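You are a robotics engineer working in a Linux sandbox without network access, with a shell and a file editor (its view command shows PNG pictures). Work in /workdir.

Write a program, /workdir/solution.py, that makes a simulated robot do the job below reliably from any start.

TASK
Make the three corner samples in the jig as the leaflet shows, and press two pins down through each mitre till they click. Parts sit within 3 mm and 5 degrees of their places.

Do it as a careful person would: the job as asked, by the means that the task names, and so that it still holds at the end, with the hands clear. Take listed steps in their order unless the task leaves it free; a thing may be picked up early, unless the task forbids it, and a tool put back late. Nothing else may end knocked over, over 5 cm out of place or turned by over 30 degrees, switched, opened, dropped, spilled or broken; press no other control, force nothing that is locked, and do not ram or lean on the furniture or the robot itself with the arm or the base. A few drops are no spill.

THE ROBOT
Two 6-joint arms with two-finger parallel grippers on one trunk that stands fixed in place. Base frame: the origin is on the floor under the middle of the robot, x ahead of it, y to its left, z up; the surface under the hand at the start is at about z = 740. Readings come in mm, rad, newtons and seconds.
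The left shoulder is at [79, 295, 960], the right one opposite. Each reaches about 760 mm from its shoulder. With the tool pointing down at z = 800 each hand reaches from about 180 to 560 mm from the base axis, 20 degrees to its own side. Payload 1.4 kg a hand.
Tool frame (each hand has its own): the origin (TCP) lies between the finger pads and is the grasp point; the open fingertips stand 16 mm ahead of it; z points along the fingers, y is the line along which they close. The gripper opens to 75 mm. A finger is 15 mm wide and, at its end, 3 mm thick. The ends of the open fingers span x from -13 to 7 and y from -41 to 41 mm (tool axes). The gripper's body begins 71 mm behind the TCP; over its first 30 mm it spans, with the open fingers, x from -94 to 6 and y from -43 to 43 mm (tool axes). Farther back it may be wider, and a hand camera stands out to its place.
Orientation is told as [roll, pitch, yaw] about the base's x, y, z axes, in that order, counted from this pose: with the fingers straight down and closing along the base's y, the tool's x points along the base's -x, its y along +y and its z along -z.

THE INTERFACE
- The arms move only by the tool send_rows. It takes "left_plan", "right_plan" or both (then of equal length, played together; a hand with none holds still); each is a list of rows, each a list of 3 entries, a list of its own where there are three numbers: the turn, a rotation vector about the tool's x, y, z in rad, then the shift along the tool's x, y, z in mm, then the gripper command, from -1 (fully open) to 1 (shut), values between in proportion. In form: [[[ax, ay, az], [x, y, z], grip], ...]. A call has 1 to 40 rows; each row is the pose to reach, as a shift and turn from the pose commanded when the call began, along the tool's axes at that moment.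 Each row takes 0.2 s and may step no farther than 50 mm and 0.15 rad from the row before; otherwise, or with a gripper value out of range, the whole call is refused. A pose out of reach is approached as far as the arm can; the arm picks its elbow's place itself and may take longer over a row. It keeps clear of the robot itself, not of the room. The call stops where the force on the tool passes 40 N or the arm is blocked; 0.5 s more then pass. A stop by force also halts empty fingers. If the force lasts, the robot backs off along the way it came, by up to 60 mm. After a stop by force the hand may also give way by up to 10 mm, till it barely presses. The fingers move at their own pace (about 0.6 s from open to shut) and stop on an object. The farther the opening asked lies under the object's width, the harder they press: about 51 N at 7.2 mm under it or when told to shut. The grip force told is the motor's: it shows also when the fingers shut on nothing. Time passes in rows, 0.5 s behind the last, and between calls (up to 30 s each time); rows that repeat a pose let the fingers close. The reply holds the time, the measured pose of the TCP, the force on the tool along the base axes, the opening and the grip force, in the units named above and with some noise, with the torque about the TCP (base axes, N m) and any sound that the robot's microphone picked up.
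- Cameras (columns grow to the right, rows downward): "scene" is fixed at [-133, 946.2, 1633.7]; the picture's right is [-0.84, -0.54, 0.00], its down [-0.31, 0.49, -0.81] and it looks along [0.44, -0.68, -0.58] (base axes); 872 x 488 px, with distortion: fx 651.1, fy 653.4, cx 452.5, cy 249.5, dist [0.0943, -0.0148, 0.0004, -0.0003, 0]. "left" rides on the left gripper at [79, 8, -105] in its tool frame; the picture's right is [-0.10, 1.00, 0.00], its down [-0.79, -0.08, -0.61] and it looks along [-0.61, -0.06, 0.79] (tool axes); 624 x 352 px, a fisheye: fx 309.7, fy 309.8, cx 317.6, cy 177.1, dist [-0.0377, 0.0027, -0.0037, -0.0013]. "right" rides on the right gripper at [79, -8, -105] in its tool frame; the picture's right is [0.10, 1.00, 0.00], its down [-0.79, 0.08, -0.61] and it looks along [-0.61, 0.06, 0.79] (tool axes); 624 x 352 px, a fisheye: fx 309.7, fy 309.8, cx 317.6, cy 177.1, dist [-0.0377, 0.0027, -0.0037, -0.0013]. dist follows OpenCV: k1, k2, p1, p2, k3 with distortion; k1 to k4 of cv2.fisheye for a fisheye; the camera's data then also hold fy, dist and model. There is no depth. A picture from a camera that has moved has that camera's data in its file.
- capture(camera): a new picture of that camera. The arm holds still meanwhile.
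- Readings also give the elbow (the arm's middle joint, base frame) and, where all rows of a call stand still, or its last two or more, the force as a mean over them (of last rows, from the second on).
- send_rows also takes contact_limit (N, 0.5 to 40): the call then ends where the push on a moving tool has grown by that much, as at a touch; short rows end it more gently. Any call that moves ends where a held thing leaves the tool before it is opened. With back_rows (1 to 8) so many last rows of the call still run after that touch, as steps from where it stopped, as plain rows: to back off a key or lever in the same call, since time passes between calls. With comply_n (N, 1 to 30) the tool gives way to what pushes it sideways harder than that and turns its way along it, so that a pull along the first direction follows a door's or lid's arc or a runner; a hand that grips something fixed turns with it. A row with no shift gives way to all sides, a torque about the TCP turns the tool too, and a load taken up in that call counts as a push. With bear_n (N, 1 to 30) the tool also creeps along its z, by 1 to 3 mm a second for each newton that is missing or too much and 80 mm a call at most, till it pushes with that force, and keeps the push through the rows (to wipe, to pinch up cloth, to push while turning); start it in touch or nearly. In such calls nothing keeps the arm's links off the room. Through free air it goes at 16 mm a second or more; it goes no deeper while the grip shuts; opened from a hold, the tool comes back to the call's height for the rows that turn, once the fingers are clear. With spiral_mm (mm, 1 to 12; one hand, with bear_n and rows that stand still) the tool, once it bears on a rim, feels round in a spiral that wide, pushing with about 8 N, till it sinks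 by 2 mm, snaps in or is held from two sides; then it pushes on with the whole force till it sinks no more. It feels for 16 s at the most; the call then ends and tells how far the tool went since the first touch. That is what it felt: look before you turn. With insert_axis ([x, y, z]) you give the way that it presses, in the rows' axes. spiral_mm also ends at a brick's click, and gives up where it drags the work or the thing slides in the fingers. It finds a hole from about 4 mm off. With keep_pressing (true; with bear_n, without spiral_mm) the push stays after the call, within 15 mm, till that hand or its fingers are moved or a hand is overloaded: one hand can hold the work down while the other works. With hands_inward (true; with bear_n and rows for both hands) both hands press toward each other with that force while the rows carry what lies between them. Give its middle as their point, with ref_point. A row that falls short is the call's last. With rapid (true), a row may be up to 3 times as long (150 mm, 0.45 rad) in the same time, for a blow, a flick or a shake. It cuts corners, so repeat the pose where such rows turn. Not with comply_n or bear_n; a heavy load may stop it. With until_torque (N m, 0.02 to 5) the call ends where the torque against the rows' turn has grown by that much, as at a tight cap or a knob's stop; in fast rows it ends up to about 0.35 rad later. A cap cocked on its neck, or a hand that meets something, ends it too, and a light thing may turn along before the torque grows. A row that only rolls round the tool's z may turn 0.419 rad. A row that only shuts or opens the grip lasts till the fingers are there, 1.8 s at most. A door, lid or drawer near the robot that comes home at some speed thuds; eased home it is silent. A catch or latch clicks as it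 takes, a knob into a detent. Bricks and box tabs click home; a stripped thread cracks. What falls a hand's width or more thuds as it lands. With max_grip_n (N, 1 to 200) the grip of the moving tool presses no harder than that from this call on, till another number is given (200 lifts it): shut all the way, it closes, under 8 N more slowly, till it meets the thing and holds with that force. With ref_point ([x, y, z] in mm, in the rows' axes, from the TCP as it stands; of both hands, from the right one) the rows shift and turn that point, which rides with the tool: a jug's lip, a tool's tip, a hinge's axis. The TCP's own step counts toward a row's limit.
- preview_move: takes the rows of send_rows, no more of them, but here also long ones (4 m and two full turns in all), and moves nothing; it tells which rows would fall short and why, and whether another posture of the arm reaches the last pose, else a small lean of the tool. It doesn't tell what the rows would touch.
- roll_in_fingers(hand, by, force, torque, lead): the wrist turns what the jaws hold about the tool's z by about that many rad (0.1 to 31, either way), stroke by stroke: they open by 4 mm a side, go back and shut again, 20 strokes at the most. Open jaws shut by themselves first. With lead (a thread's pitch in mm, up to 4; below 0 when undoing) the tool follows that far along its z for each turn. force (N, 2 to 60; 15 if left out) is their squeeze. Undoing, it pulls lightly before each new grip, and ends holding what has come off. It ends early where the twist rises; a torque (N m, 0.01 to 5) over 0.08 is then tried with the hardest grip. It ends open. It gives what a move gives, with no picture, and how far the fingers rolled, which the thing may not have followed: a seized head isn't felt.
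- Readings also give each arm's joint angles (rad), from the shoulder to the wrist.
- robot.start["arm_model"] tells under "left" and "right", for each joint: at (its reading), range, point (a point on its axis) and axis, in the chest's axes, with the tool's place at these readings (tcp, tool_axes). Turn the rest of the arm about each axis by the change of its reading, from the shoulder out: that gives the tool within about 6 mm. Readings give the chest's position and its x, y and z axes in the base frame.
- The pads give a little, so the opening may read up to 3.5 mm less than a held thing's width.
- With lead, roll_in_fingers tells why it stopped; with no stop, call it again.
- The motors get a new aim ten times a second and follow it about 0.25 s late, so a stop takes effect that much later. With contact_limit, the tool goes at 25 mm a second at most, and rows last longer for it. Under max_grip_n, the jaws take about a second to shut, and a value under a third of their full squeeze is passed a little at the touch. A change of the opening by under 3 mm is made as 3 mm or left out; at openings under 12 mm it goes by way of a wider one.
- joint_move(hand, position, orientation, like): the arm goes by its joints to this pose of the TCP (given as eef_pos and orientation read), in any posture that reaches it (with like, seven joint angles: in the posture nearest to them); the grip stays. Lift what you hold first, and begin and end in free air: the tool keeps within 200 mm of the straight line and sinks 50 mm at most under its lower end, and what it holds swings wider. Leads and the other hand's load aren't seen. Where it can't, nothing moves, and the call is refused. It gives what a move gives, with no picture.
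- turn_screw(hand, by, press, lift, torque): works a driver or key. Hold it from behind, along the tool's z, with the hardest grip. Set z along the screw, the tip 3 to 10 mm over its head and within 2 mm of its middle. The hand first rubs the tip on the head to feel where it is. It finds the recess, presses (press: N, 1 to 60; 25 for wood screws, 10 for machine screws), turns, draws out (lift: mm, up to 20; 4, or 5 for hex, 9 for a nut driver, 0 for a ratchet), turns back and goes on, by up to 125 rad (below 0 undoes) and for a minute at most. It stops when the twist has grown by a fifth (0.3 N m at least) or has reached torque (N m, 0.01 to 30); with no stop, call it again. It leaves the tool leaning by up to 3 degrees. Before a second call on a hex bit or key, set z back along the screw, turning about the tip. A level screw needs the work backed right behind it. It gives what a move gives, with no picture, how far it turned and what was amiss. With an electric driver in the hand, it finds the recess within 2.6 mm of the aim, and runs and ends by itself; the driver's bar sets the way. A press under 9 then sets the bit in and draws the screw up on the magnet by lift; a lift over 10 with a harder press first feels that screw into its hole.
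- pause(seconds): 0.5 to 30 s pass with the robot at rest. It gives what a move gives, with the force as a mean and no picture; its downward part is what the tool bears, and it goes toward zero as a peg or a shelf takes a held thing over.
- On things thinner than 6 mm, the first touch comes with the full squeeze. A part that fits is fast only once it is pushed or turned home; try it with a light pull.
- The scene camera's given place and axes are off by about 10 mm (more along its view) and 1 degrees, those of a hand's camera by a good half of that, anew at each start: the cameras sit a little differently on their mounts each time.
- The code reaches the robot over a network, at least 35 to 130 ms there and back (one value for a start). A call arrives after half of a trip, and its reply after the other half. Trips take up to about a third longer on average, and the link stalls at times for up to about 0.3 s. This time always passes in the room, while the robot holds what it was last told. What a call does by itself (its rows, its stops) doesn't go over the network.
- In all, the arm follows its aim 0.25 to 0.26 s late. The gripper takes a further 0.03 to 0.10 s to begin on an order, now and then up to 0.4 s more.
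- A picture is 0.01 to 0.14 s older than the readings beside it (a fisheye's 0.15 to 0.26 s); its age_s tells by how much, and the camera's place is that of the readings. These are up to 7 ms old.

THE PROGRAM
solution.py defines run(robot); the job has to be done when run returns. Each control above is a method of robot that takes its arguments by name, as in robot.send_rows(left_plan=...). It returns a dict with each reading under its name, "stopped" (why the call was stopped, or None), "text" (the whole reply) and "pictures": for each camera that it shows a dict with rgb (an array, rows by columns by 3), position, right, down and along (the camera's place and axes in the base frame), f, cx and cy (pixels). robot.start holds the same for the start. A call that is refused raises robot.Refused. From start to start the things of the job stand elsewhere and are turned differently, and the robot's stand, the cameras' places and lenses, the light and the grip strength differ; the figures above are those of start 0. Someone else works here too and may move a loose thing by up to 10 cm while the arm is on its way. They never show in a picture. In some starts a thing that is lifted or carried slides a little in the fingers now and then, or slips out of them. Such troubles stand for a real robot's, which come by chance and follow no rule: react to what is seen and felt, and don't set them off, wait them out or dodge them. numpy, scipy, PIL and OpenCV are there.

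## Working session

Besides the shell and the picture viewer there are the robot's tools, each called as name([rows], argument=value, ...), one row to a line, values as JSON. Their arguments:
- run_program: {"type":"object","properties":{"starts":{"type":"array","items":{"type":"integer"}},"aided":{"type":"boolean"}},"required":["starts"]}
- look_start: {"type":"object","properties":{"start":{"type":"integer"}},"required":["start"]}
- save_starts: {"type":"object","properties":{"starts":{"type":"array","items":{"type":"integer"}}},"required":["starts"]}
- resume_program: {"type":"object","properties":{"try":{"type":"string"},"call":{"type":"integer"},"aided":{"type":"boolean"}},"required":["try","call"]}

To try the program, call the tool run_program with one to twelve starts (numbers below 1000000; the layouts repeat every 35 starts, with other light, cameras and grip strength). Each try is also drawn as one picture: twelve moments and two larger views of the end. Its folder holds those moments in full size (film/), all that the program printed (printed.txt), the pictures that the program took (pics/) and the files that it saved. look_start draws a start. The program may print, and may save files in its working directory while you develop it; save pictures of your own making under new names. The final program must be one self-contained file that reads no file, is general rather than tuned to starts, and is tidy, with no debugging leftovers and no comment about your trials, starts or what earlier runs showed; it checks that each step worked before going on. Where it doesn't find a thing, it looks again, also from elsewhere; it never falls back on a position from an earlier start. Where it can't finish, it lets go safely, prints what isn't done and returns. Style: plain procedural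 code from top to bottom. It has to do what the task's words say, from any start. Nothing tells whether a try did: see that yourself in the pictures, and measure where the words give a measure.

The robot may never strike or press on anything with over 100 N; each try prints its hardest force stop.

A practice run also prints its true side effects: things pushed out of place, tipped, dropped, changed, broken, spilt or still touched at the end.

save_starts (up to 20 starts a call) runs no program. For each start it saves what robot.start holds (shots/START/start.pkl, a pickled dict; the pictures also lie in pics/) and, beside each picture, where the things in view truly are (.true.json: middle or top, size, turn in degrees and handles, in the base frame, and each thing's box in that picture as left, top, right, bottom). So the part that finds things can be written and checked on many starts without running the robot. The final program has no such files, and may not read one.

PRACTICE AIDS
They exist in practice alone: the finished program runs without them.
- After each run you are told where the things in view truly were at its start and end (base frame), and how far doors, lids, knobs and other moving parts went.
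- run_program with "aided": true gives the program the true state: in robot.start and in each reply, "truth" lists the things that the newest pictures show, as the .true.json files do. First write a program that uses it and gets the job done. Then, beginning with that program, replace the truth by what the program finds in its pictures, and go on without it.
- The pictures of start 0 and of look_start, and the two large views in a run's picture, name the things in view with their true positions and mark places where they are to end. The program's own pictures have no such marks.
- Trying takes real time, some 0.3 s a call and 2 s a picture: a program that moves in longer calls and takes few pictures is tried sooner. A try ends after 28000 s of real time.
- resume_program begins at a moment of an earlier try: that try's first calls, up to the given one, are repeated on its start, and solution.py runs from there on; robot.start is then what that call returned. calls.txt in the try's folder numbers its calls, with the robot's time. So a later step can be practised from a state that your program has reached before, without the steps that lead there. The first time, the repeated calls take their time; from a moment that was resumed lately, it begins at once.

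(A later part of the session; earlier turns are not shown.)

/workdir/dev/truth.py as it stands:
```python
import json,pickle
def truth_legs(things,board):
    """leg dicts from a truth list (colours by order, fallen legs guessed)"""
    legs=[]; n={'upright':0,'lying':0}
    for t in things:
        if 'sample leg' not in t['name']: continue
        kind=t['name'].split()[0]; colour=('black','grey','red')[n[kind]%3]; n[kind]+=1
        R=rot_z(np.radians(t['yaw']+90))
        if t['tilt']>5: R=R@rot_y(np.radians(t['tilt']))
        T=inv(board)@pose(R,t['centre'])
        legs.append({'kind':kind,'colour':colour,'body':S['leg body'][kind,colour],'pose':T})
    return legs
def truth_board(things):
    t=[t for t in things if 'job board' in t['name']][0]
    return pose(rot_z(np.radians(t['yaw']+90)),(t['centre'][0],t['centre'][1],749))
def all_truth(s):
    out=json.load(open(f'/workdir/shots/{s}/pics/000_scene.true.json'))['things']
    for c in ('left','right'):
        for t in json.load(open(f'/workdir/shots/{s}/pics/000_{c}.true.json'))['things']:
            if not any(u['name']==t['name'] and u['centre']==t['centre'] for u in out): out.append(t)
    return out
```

```bash
cd /workdir && cat src/h_pins.py; cat dev/hooks.py; cat exp/e4.py; cat exp/e8.py; cat build.py; cat L
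```

```text
# ---------------------------------------------------------------- seeing the pins

def summit(scores):
    """The place of the highest score, to a fraction of a cell, and that score."""
    i, j = np.array(np.unravel_index(scores[1:-1, 1:-1].argmax(), np.array(scores.shape) - 2)) + 1
    trios = scores[i - 1:i + 2, j], scores[i, j - 1:j + 2]
    return np.array([i, j]) + [np.clip((a - c) / min(a - 2 * b + c, -1e-6) / 2, -0.5, 0.5) for a, b, c in trios], scores[i, j]


def tip_scores(picture, centre, along):
    """How well a thin bar that runs along a direction ends at each half pixel about centre."""
    v, u = np.meshgrid(np.arange(-24, 24.1, 0.5), np.arange(-18, 18.1, 0.5), indexing='ij')
    uv = centre + v[..., None] * along + u[..., None] * [along[1], -along[0]]
    patch = sample(picture['soft'], uv)
    stands_out = norm((patch - median_filter(patch, (1, 23, 1))) @ (np.eye(3) * 2 - 1 / 3))
    _, who, material, _ = cast(seen_from(picture['pose'], world_items()) + picture['own'], pixel_rays(picture, uv.reshape(-1, 2)))
    seen = cv2.erode((material == MATERIAL['blue']).reshape(u.shape).astype(np.uint8), np.ones((5, 13), np.uint8)) * 1.0
    v, u = np.meshgrid(np.arange(-9, 9.1, 0.5), np.arange(-4.5, 4.6, 0.5), indexing='ij')
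    bar, flanks = np.exp(-(u / 1.5) ** 2), (np.abs(u) > 2.4) * 1.0
    end, shaft, beyond, beside = [correlate(stands_out * seen, w) / (correlate(seen, w) + 0.1 * w.sum()) for w in (
        bar * (v < 0) * (v > -3.1), bar * (v < 0), bar * (v > 0) * (v < 3.1), flanks * (v < 3))]
    scores = np.minimum(end, 1.3 * shaft) - beyond + 0.5 * (np.minimum(shaft, 1.3 * end) - 2 * beside)
    return (scores * cv2.erode(seen, np.ones((9, 1), np.uint8)))[20:-20, 18:-18]


def correct_tip(pin, rates, miss, noise):
    """Takes a measurement into what is known of a held pin's tip."""
    gain = pin['doubt'] @ rates.T @ np.linalg.inv(rates @ pin['doubt'] @ rates.T + noise ** 2 * np.eye(len(miss)))
    pin['tip'], pin['doubt'] = pin['tip'] + gain @ miss, pin['doubt'] - gain @ rates @ pin['doubt']


def loosen_tip(pin, across, along):
    shank = np.outer(*[unit(pin['tip'] - pin['head'])] * 2)
    pin['doubt'] = pin['doubt'] + across ** 2 * (np.eye(3) - shank) + along ** 2 * shank


def see_tip(hand, pin, picture):
    """Measures the held pin's tip against the blue of the board. Tells whether it was seen."""
    view = inv(S[hand]['mount'])
    end = pin['tip'] - 1.0 * unit(pin['tip'] - pin['head'])  # the very point is too thin to show
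    centre, head = project(picture, apply(view, [end, pin['head']]))
    along = unit(centre - head)
    rates = np.array([along, [along[1], -along[0]]]) @ (project(picture, apply(view, end + 0.01 * np.eye(3))) - centre).T / 0.01
    place, score = summit(tip_scores(picture, centre, along))
    print('    tip', DEV['n'], place / 2 - [14, 9], '%.0f' % score)
    DEV.setdefault('out', []).append((DEV['n'], end, None))
    if score > 10:
        correct_tip(pin, rates, place / 2 - [14, 9], 0.3)
    return score > 10


def see_hole(picture, name, pin):
    """Measures a hole in a sample's top, unless the hand or the pin hides it."""
    view, hole = inv(picture['pose']), S['holes'][name]
    shank = project(picture, apply(view @ picture['tool'], np.linspace(pin['head'], pin['tip'], 20)))
    hidden = cast(picture['own'], unit(apply(view, hole + grid([-2.5, 2.5], [-2.5, 2.5], [0]))))[1].max() >= 0
    if hidden or norm(shank - project(picture, apply(view, hole))).min() < 6.5:
        return
    patch = sample(picture['soft'], project(picture, apply(view, hole + grid(*[np.arange(-4, 4.1, 0.25)] * 2, [0]))))
    odd = (norm(patch - np.median(patch, 0)) / norm(np.median(patch, 0))).reshape(33, 33)
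    place, strength = summit((cv2.GaussianBlur(odd, (0, 0), 2.5) - cv2.GaussianBlur(odd, (0, 0), 7))[8:-8, 8:-8])
    if strength > 0.06 and np.abs(place - 8).max() < 7.4:
        S['holes'][name] = hole + np.r_[place * 0.25 - 2, 0] * min(strength / 0.2, 0.85)
    print('    hole', DEV['n'], place * 0.25 - 2, '%.2f' % strength, (S['holes'][name] - [JIG_X, STATION_Y[name[0]] + HOLES_Y[name[1]], 0])[:2])


# ---------------------------------------------------------------- handling the pins

HEAD_IN_HAND = np.array([1.5, 0.0, 11.5])
SHOULDER = np.eye(6)[1]


def pin_posture(hand, head, pitches, heights, gap):
    """The best cost, yaw and pitch for a tool that has a pin's head at a place; the cost is endless if there is none."""
    world, best = obstacles(), (np.inf, 0.0, 0.0)
    towards = head - apply(inv(S['board']), (60, 300 * SIDE[hand], 0))
    for pitch, turn in grid(pitches, [0, 0.3, -0.3, 0.6, -0.6, 1.0, -1.0]):
        yaw = np.arctan2(towards[1], towards[0]) + turn
        T = tool_pose(head, yaw, pitch) @ shift(-HEAD_IN_HAND)
        cost = 4 * pitch ** 2 + 0.3 * turn ** 2 + 0.3 * yaw ** 2
        if cost < best[0]:
            way = [joints_for(hand, shift(height * UP) @ T) for height in heights]
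            cost += np.inf if any(q is None for q in way) else max(map(posture_cost, way))
        if cost < best[0] and clearance(world, hand_solids(shift(min(heights) * UP) @ T, gap)) > 3:
            best = cost, yaw, pitch
    return best


def take_pin(hand, k, yaw, pitch):
    """Draws a pin from the strip by its head. Gives what is known of it in the tool's frame, or None."""
    arm, top = S[hand], PIN_PLACES[k]
    arm['opening'] = 14.0
    T = tool_pose(top, yaw, pitch) @ shift(-HEAD_IN_HAND)
    move_to(hand, shift(30 * UP) @ T)
    look(hand)
    slide_to(hand, T)
    for _ in range(2):
        settle(hand, T, HEAD_IN_HAND, (0.8, 0.8, 0.02), 6)
        tool = look(hand)['tool']
    head, tip = apply(inv(tool), [top, top - PIN_LENGTH * UP]) * [1, 0, 1]
    set_gap(hand, 0.0)
    slide_to(hand, shift(22 * UP) @ T, 5)
    print('  pin', k, 'gap', arm['gap'], apply(inv(tool), top))
    if not 1.0 < arm['gap'] < 5:
        return None
    S['pins'][k] = None
    pin = {'head': head, 'tip': tip, 'doubt': np.zeros((3, 3))}
    loosen_tip(pin, 1.5, 0.4)
    return pin


def inspect_pin(hand, pin, T, y):
    """Holds the pin, turned as T is, before the blue between the strip and the jig and measures its tip."""
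    ray = T[:3, :3] @ unit(pin['tip'] - S[hand]['mount'][:3, 3])
    for distance in (85, 110):
        tip = np.array([-8, y + 50 * ray[1], 0]) - distance * ray
        if move_to(hand, pose(T[:3, :3], tip) @ shift(-pin['tip'])) and see_tip(hand, pin, look(hand)):
            return True
    return False


def shoulder_fall(hand, point):
    """The way that a point of the tool rises with the shoulder, for each mm of height, and the mm that it sinks per rad."""
    rate = board_jacobian(hand, point)[:3, 1]
    return rate / rate[2], -rate[2]


def aim_pin(hand, pin, name, R, aside):
    """Holds the pin's tip where the shoulder alone will bring it down on the hole. Gives the tip's height."""
    for attempt in range(9):
        picture = look(hand)
        see_hole(picture, name, pin)
        tip, slope = apply(picture['tool'], pin['tip']), shoulder_fall(hand, pin['tip'])[0]
        miss = S['holes'][name] + aside + 4.5 * slope - tip
        across = (miss - slope * miss[2])[:2]
        if attempt == 8 or norm(across) < 0.3 + 0.04 * attempt and abs(miss[2]) < 2.5:
            print('    aimed', attempt, DEV['n'], across)
            return tip[2] - SAMPLE_TOP
        goal = pose(R, apply(tool_now(hand), pin['tip']) + miss) @ shift(-pin['tip'])
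        settle(hand, goal, pin['tip'], (0.3, 1.8, 0.06), 6, slope)
        send(hand, [S[hand]['q']])


def dip(hand, point, depth):
    """Lowers a point of the tool by the shoulder alone, softly."""
    arm = S[hand]
    leads = np.linspace(max(arm['lag'][1], SLIDING_LAG[1]), SLIDING_LAG[1] + depth / shoulder_fall(hand, point)[1], int(depth / 1.5) + 2)
    send(hand, [arm['aim'] + SHOULDER * (lead - arm['lag'][1]) for lead in leads])


def enter_hole(hand, pin, name, R, aside):
    """Sets the held pin's tip on its hole. Tells whether it went in; if not, it is lifted off again."""
    move_to(hand, pose(R, S['holes'][name] + 16 * UP) @ shift(-pin['tip']))
    dip(hand, pin['tip'], aim_pin(hand, pin, name, R, aside) + 4)
    for _ in range(2):
        tool = look(hand)['tool']
        miss = apply(tool, pin['tip']) - S['holes'][name]
        print('   dip', DEV['n'], miss, S[hand]['lag'][1], [t for t in pin_truth() if t[0][2] > 855])
        if not -2.8 < miss[2] < -1.2:
            break
        dip(hand, pin['tip'], 4.5)
    if miss[2] < -2.8:
        return True
    correct_tip(pin, tool[2:3, :3], -miss[2:], 0.4)
    loosen_tip(pin, 0.8, 0.1)
    send(hand, [S[hand]['q'] - SHOULDER * (SLIDING_LAG[1] + 12 / shoulder_fall(hand, pin['tip'])[1])] * 2)
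    return False


def pushing(hand, point, force):
    """How far the joints' aims have to lead for a point of the tool to push down with that force."""
    return -board_jacobian(hand, point)[2] * force / 1000 / STIFFNESS * 1.13


def sink_pin(hand, pin, name, R):
    """Leads the entered pin on through the mitre, swaying it where it catches. Gives its head's height at the end."""
    arm, hole = S[hand], S['holes'][name]
    T = pose(R, hole) @ shift(-pin['head'])
    slide_to(hand, shift(18 * UP) @ T, 3)
    slide_to(hand, shift(10 * UP) @ T, 3)
    for turn in range(13):
        head = apply(look(hand)['tool'], pin['head']) - hole
        print('   sink', turn, head, arm['force'], [t for t in pin_truth() if t[0][2] > 853])
        if head[2] < 13.5 or turn == 12:
            return head[2]
        radius = 1.0 + 0.2 * turn
        path = [joints_for(hand, shift((radius * np.cos(a), radius * np.sin(a), head[2] - 2)) @ T) for a in (turn + np.array([0.5, 1])) * 2.1]
        follow(hand, path, pushing(hand, pin['head'], 2.5))


def push_down(hand, T, point):
    """Pushes harder and harder with a point of the tool that is at T. Tells whether a click was heard."""
    arm, q = S[hand], joints_for(hand, T)
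    lead = pushing(hand, point, 1.0)
    for force in (4, 8, 12, 16, 20, 24, 28, 32):
        send(hand, between(hand, arm['aim'], q + lead * force, 6) + [q + lead * force])
        print('   push', force, apply(tool_now(hand), point) - apply(T, point), arm['force'], arm['gap'], extra())
        if 'snap' in S['reply']['text']:
            break
    clicked = 'snap' in S['reply']['text']
    send(hand, between(hand, arm['aim'], joints_for(hand, shift(-5 * UP) @ T), 20))
    return clicked


def press_pin(hand, name, height, yaw, pitch):
    """Presses a standing pin home with the shut fingertips. Tells whether it clicked."""
    arm, hole = S[hand], S['holes'][name]
    spot = np.array([min(0.3 + 16 * pitch, 5.6), 0, 16])
    T = tool_pose(hole, yaw, pitch) @ shift(-spot)
    slide_to(hand, shift((height + 8) * UP) @ T)
    set_gap(hand, 0.0)
    for _ in range(2):
        look(hand)
        settle(hand, shift((height + 3.5) * UP) @ T, spot, (0.7, 1.5, 0.03), 6)
    clicked = push_down(hand, shift((height - 2) * UP) @ T, spot)
    slide_to(hand, shift(22 * UP) @ T)
    return clicked


def set_pin(name, pitches=np.arange(0, 0.91, 0.1)):
    hole = S['holes'][name]
    (cost, yaw, pitch), hand = min((pin_posture(hand, hole + PIN_LENGTH * UP, pitches, (-14, 16), 12), hand) for hand in HANDS)
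    park(HANDS[hand == 'left'])
    (_, pick_yaw, _), k = min((pin_posture(hand, top, [pitch], (0, 30), 14), k) for k, top in enumerate(S['pins']) if top is not None)
    print('pin', name, hand, 'cost %.1f yaw %.2f pitch %.2f' % (cost, yaw, pitch), 't', S['reply']['clock'])
    arm, pin = S[hand], take_pin(hand, k, pick_yaw, pitch)
    R = tool_pose(hole, yaw, pitch)[:3, :3]
    for attempt in range(8):
        inspect_pin(hand, pin, tool_pose(hole, pick_yaw, pitch), PIN_PLACES[k][1])
        if enter_hole(hand, pin, name, R, np.zeros(3)):
            break
    else:
        return False
    height = sink_pin(hand, pin, name, R)
    T = pose(R, S['holes'][name] + height * UP) @ shift(-pin['head'])
    settle(hand, T, pin['head'], (0.6, 2, 0.05), 4)
    print('   centred', apply(look(hand)['tool'], pin['head']) - S['holes'][name], [t for t in pin_truth() if t[0][2] > 851])
    clicked = push_down(hand, shift(-2 * UP) @ T, pin['head'])
    height = apply(look(hand)['tool'], pin['head'])[2] - SAMPLE_TOP
    print('   after', DEV['n'], height, [t for t in pin_truth() if t[0][2] > 851])
    send(hand, [arm['q']])
    set_gap(hand, 12.0)
    print('   open', extra())
    slide_to(hand, shift(6 * UP) @ T)
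    if not clicked:
        clicked = press_pin(hand, name, height, yaw, pitch)
    look(hand)
    print('   clicked', clicked, DEV['n'], [t for t in pin_truth() if t[0][2] > 851])
    return clicked
import pickle,time,sys
cv2.setNumThreads(1)
np.set_printoptions(precision=2,suppress=True,linewidth=200)
DEV=dict(n=0)
_locate=locate
def locate(hand,picture):
    t=time.process_time(); e=tool_now(hand); p=_locate(hand,picture); DEV['n']+=1; x=offset(p['tool'],e)
    d={k:v for k,v in p.items() if k not in('soft','own')}; a=S[hand]
    pickle.dump(dict(pic=d,hand=hand,tag=DEV.get('tag',''),gap=a['gap'],mount=a['mount'],q=a['q'],holds=a['holds'] and (a['holds'].get('kind'),a['holds'].get('colour')),grasp=a.get('grasp'),board=S['board'],jig=S['jig'],
        legs=[(l['kind'],l['colour'],l['pose']) for l in S['legs']],truth=DEV.get('truth')),open('c%03d.pkl'%DEV['n'],'wb'))
    if DEV.get('v',1): print('  pic',DEV['n'],hand[0],'%.2f %d'%(p['fit']['score'],p['fit']['due']),x[:3],x[3:]*1e3,'%.1fs'%(time.process_time()-t))
    return p
def capture(camera):
    r=S['robot'].capture(camera=camera); DEV['truth']=r.get('truth'); return prepared(r['pictures'][camera])
def deg(T): return Rotation.from_matrix(T[:3,:3]).as_euler('xyz',degrees=True)
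def go(hand,T,step=35):
    q=joints_for(hand,T); ok=follow(hand,between(hand,S[hand]['q'],q,step))
    if not ok: print('GO',S['reply']['stopped'],S['reply']['text'][:200])
def extra(): return ' | '.join(l for l in S['reply']['text'].split('\n') if not l.startswith(('left_','right_','chest','clock','left joints','right joints')))
_print=print
def print(*a,**k):
    with open('log.txt','a') as f: _print(*a,**k,file=f)
def resumed(robot,path):
    S.clear(); S.update(pickle.load(open('/workdir/runs/'+path+'/S.pkl','rb'))); S['robot']=robot; S['reply']=robot.start; build_models()
    for l in S['legs']: l['body']=S['leg body'][l['kind'],l['colour']]
def save_state():
    pickle.dump({k:v for k,v in S.items() if k not in('robot','reply')},open('S.pkl','wb'))
def pin_truth():
    return [(t['centre'],t['tilt']) for t in DEV['truth'] or [] if t['name']=='corner pin']
exec(open('/workdir/dev/truth.py').read())
def survey0():
    for h in HANDS:
        s=SIDE[h]; jump(h,inverse(h,tool_pose((250,430*s,1020),0.5*s)))
    for h in HANDS:
        s=SIDE[h]
        by=S['board'][1,3]
        for p,yaw,pt in (((-130,250*s,230),0,0),((-100,150*s,210),-0.8*s,0.3),((-60,330*s,200),0.6*s,0.3),((-130,60*s,190),-0.3*s,0.3)):
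            q=joints_for(h,tool_pose(p,yaw,pt))
            if q is not None: follow(h,between(h,S[h]['q'],q,35)); look(h)
        park(h)
def run(robot):
    begin(robot); th=list(robot.start['truth']); S['legs']=truth_legs(th,truth_board(th)); print([(l['kind'],l['colour'],l['pose'][:3,3]) for l in S['legs']])
    survey0(); DEV['v']=0
    for kind in ('upright','lying'):
        for colour in LEG_COLOURS:
            leg=[l for l in S['legs'] if l['kind']==kind and l['colour']==colour][0]
            for k in range(3):
                m=plan_move(leg)
                if m is None: print('no plan'); break
                T=tools_at(m['from'],m['grasp']); G=tools_at(m['to'],m['grasp'])
                print(kind,colour,m['hand'],m['moves'],'%.1f'%m['cost'],m['width'],'from',T[:3,3],T[:3,2],'to',G[:3,3],G[:3,2],'pic',DEV['n'],'t',S['reply']['clock'])
                park('left' if m['hand']=='right' else 'right')
                if not pick(leg,m): print('pick failed'); return
                if put(leg,m): break
    for h in HANDS: park(h)
    pickle.dump({k:v for k,v in S.items() if k not in('robot','reply')},open('S.pkl','wb'))
def run(robot):
    resumed(robot,'013_start5'); DEV['v']=0
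    for l in S['legs']: l['pose']=seat(l)
    S['holes']={(c,k):np.array([JIG_X,STATION_Y[c]+HOLES_Y[k],SAMPLE_TOP]) for k in (0,1) for c in LEG_COLOURS}
    for name in S['holes']:
        if not set_pin(name,*([np.array([0.55])] if name[1] else [])): break
    for h in HANDS: park(h)
    pickle.dump(DEV['out'],open('out.pkl','wb'))
import sys,glob
# build.py [experiment.py]  -> solution.py
parts=sorted(glob.glob('/workdir/src/*.py')); s=''.join(open(f).read() for f in parts)
if len(sys.argv)>1:
    s="import os\nos.environ['OMP_NUM_THREADS']=os.environ['OPENBLAS_NUM_THREADS']='1'\n"+s+'\n'+open('/workdir/dev/hooks.py').read()+'\n'+open(sys.argv[1]).read()
open('/workdir/solution.py','w').write(s); compile(s,'solution.py','exec')
#!/bin/bash
# L [run prefix] : log of a run (default: the last)
d=$(ls -d /workdir/runs/${1}* | tail -1); cat $d/log.txt; tail -n 12 $d/printed.txt
```

View /workdir/start0/pics/000_scene.png

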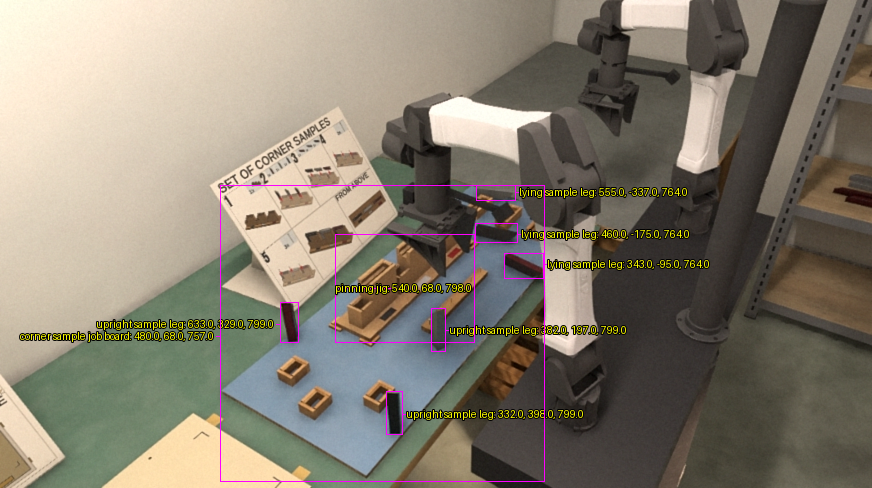

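```bash
cd /workdir; cat dev/sub.py; cat dev/off.py; cat dev/truth.py; cat t20.py; ls runs; ls runs/020_start5 | head -20; cat runs/020_start5/printed.txt | tail -5
```

```text
def sub(f,a,b):
    f=f if '/' in f else 'src/'+f
    s=open('/workdir/'+f).read(); assert s.count(a)==1,(f,a,s.count(a)); open('/workdir/'+f,'w').write(s.replace(a,b))
import os
os.environ['OMP_NUM_THREADS']=os.environ['OPENBLAS_NUM_THREADS']='1'
import glob,sys,time,pickle,json
exec(compile(''.join(open(f).read() for f in sorted(glob.glob('/workdir/src/*.py'))),'src','exec')); exec(open('/workdir/dev/truth.py').read())
np.set_printoptions(precision=2,suppress=True,linewidth=200); cv2.setNumThreads(1)
class Fake:
    def __init__(s,n): s.start=pickle.load(open(f'/workdir/shots/{n}/start.pkl','rb'))
def load(run,idx=None):
    """pictures of a run"""
    if 'board body' not in S: build_models()
    S.update(jig=EYE,pins=list(PIN_PLACES)); pics=[]
    for f in sorted(glob.glob(f'/workdir/runs/{run}/c[0-9]*.pkl')):
        if idx is not None and int(f[-7:-4]) not in idx: continue
        d=pickle.load(open(f,'rb')); p=prepared(d['pic']); p['own']=seen_from(d['mount'],hand_items(EYE,d['gap'])); p['tag']=d['tag']; p['n']=int(f[-7:-4]); p['d']=d
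        if d['holds']: p['own']+=seen_from(d['mount'],[(S['leg body'][d['holds']],d['grasp'])])
        pics.append(p); S['board']=d['board']
    S['legs']=[{'kind':k,'colour':c,'body':S['leg body'][k,c],'pose':None} for k in LEG_AXES for c in LEG_COLOURS]
    return pics
def layout_truth(s):
    th=all_truth(s%35); return truth_legs(th,truth_board(th)),[t for t in th if 'sample leg' in t['name']]
def draw(p,items,scale=1,colour=(0,255,0)):
    im=cv2.resize((255*(p['rgb'][:,:,::-1]/255.)**0.75).astype(np.uint8),None,fx=scale,fy=scale,interpolation=cv2.INTER_CUBIC)
    its=seen_from(p['pose'],items)
    for b,T in its:
        P=apply(T,b['points']); ok=cast(its+p['own'],unit(P))[0]>norm(P)-0.7
        for u,v in (project(p,P[ok])+0.5)*scale-0.5: cv2.circle(im,(int(round(u)),int(round(v))),0,colour,-1)
    return im
def run_truth(run):
    th=pickle.load(open(f'/workdir/runs/{run}/truth.pkl','rb')); return truth_legs(th,truth_board(th)),[t for t in th if 'sample leg' in t['name']]
import json,pickle
def truth_legs(things,board):
    """leg dicts from a truth list (colours by order, fallen legs guessed)"""
    legs=[]; n={'upright':0,'lying':0}
    for t in things:
        if 'sample leg' not in t['name']: continue
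        kind=t['name'].split()[0]; colour=('black','grey','red')[n[kind]%3]; n[kind]+=1
        R=rot_z(np.radians(t['yaw']+90))
        if t['tilt']>5: R=R@rot_y(np.radians(t['tilt']))
        T=inv(board)@pose(R,t['centre'])
        legs.append({'kind':kind,'colour':colour,'body':S['leg body'][kind,colour],'pose':T})
    return legs
def truth_board(things):
    t=[t for t in things if 'job board' in t['name']][0]
    return pose(rot_z(np.radians(t['yaw']+90)),(t['centre'][0],t['centre'][1],749))
def all_truth(s):
    out=json.load(open(f'/workdir/shots/{s}/pics/000_scene.true.json'))['things']
    for c in ('left','right'):
        for t in json.load(open(f'/workdir/shots/{s}/pics/000_{c}.true.json'))['things']:
            if not any(u['name']==t['name'] and u['centre']==t['centre'] for u in out): out.append(t)
    return out
import sys,time
from solution import *
exec(open('dev/truth.py').read())
np.set_printoptions(precision=1,suppress=True,linewidth=200)
build_models()
for s in map(int,sys.argv[1:]):
    th=all_truth(s); S.update(jig=EYE,pins=list(PIN_PLACES),board=truth_board(th)); S['legs']=truth_legs(th,S['board'])
    for h in HANDS: S[h]={'seen':[],'holds':None,'stand':S['board']}
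    out=[]
    for kind in ('upright','lying'):
        for leg in sorted([l for l in S['legs'] if l['kind']==kind],key=lambda l:LEG_COLOURS.index(l['colour'])):
            t=time.time(); m=plan_move(leg); t=time.time()-t
            if m is None: out.append('NONE(%.0fs)'%t)
            else:
                out.append('%s%d/%.1f%s(%d,%.0fs)'%(m['hand'][0],m['moves'],m['cost'],'S' if m['from']['cost'] else '',m['checked'],t))
            leg['pose']=seat(leg)
    print(s,S['board'][:2,3],' '.join(out),flush=True)
002_start1
005_start0
006_start0
007_start3
007_start5
007_start7
008_start10
009_start10
010_start12
011_start12
012_start12
013_start5
014_start5
015_start5
016_start5
017_start5
018_start5
019_start5
020_start5
021_start101
021_start104
021_start71
021_start72
021_start77
021_start78
021_start83
021_start85
021_start89
021_start91
021_start95
021_start97
c001.pkl
c002.pkl
c003.pkl
c004.pkl
c005.pkl
c006.pkl
c007.pkl
c008.pkl
c009.pkl
c010.pkl
c011.pkl
c012.pkl
c013.pkl
c014.pkl
c015.pkl
c016.pkl
c017.pkl
c018.pkl
c019.pkl
c020.pkl
```

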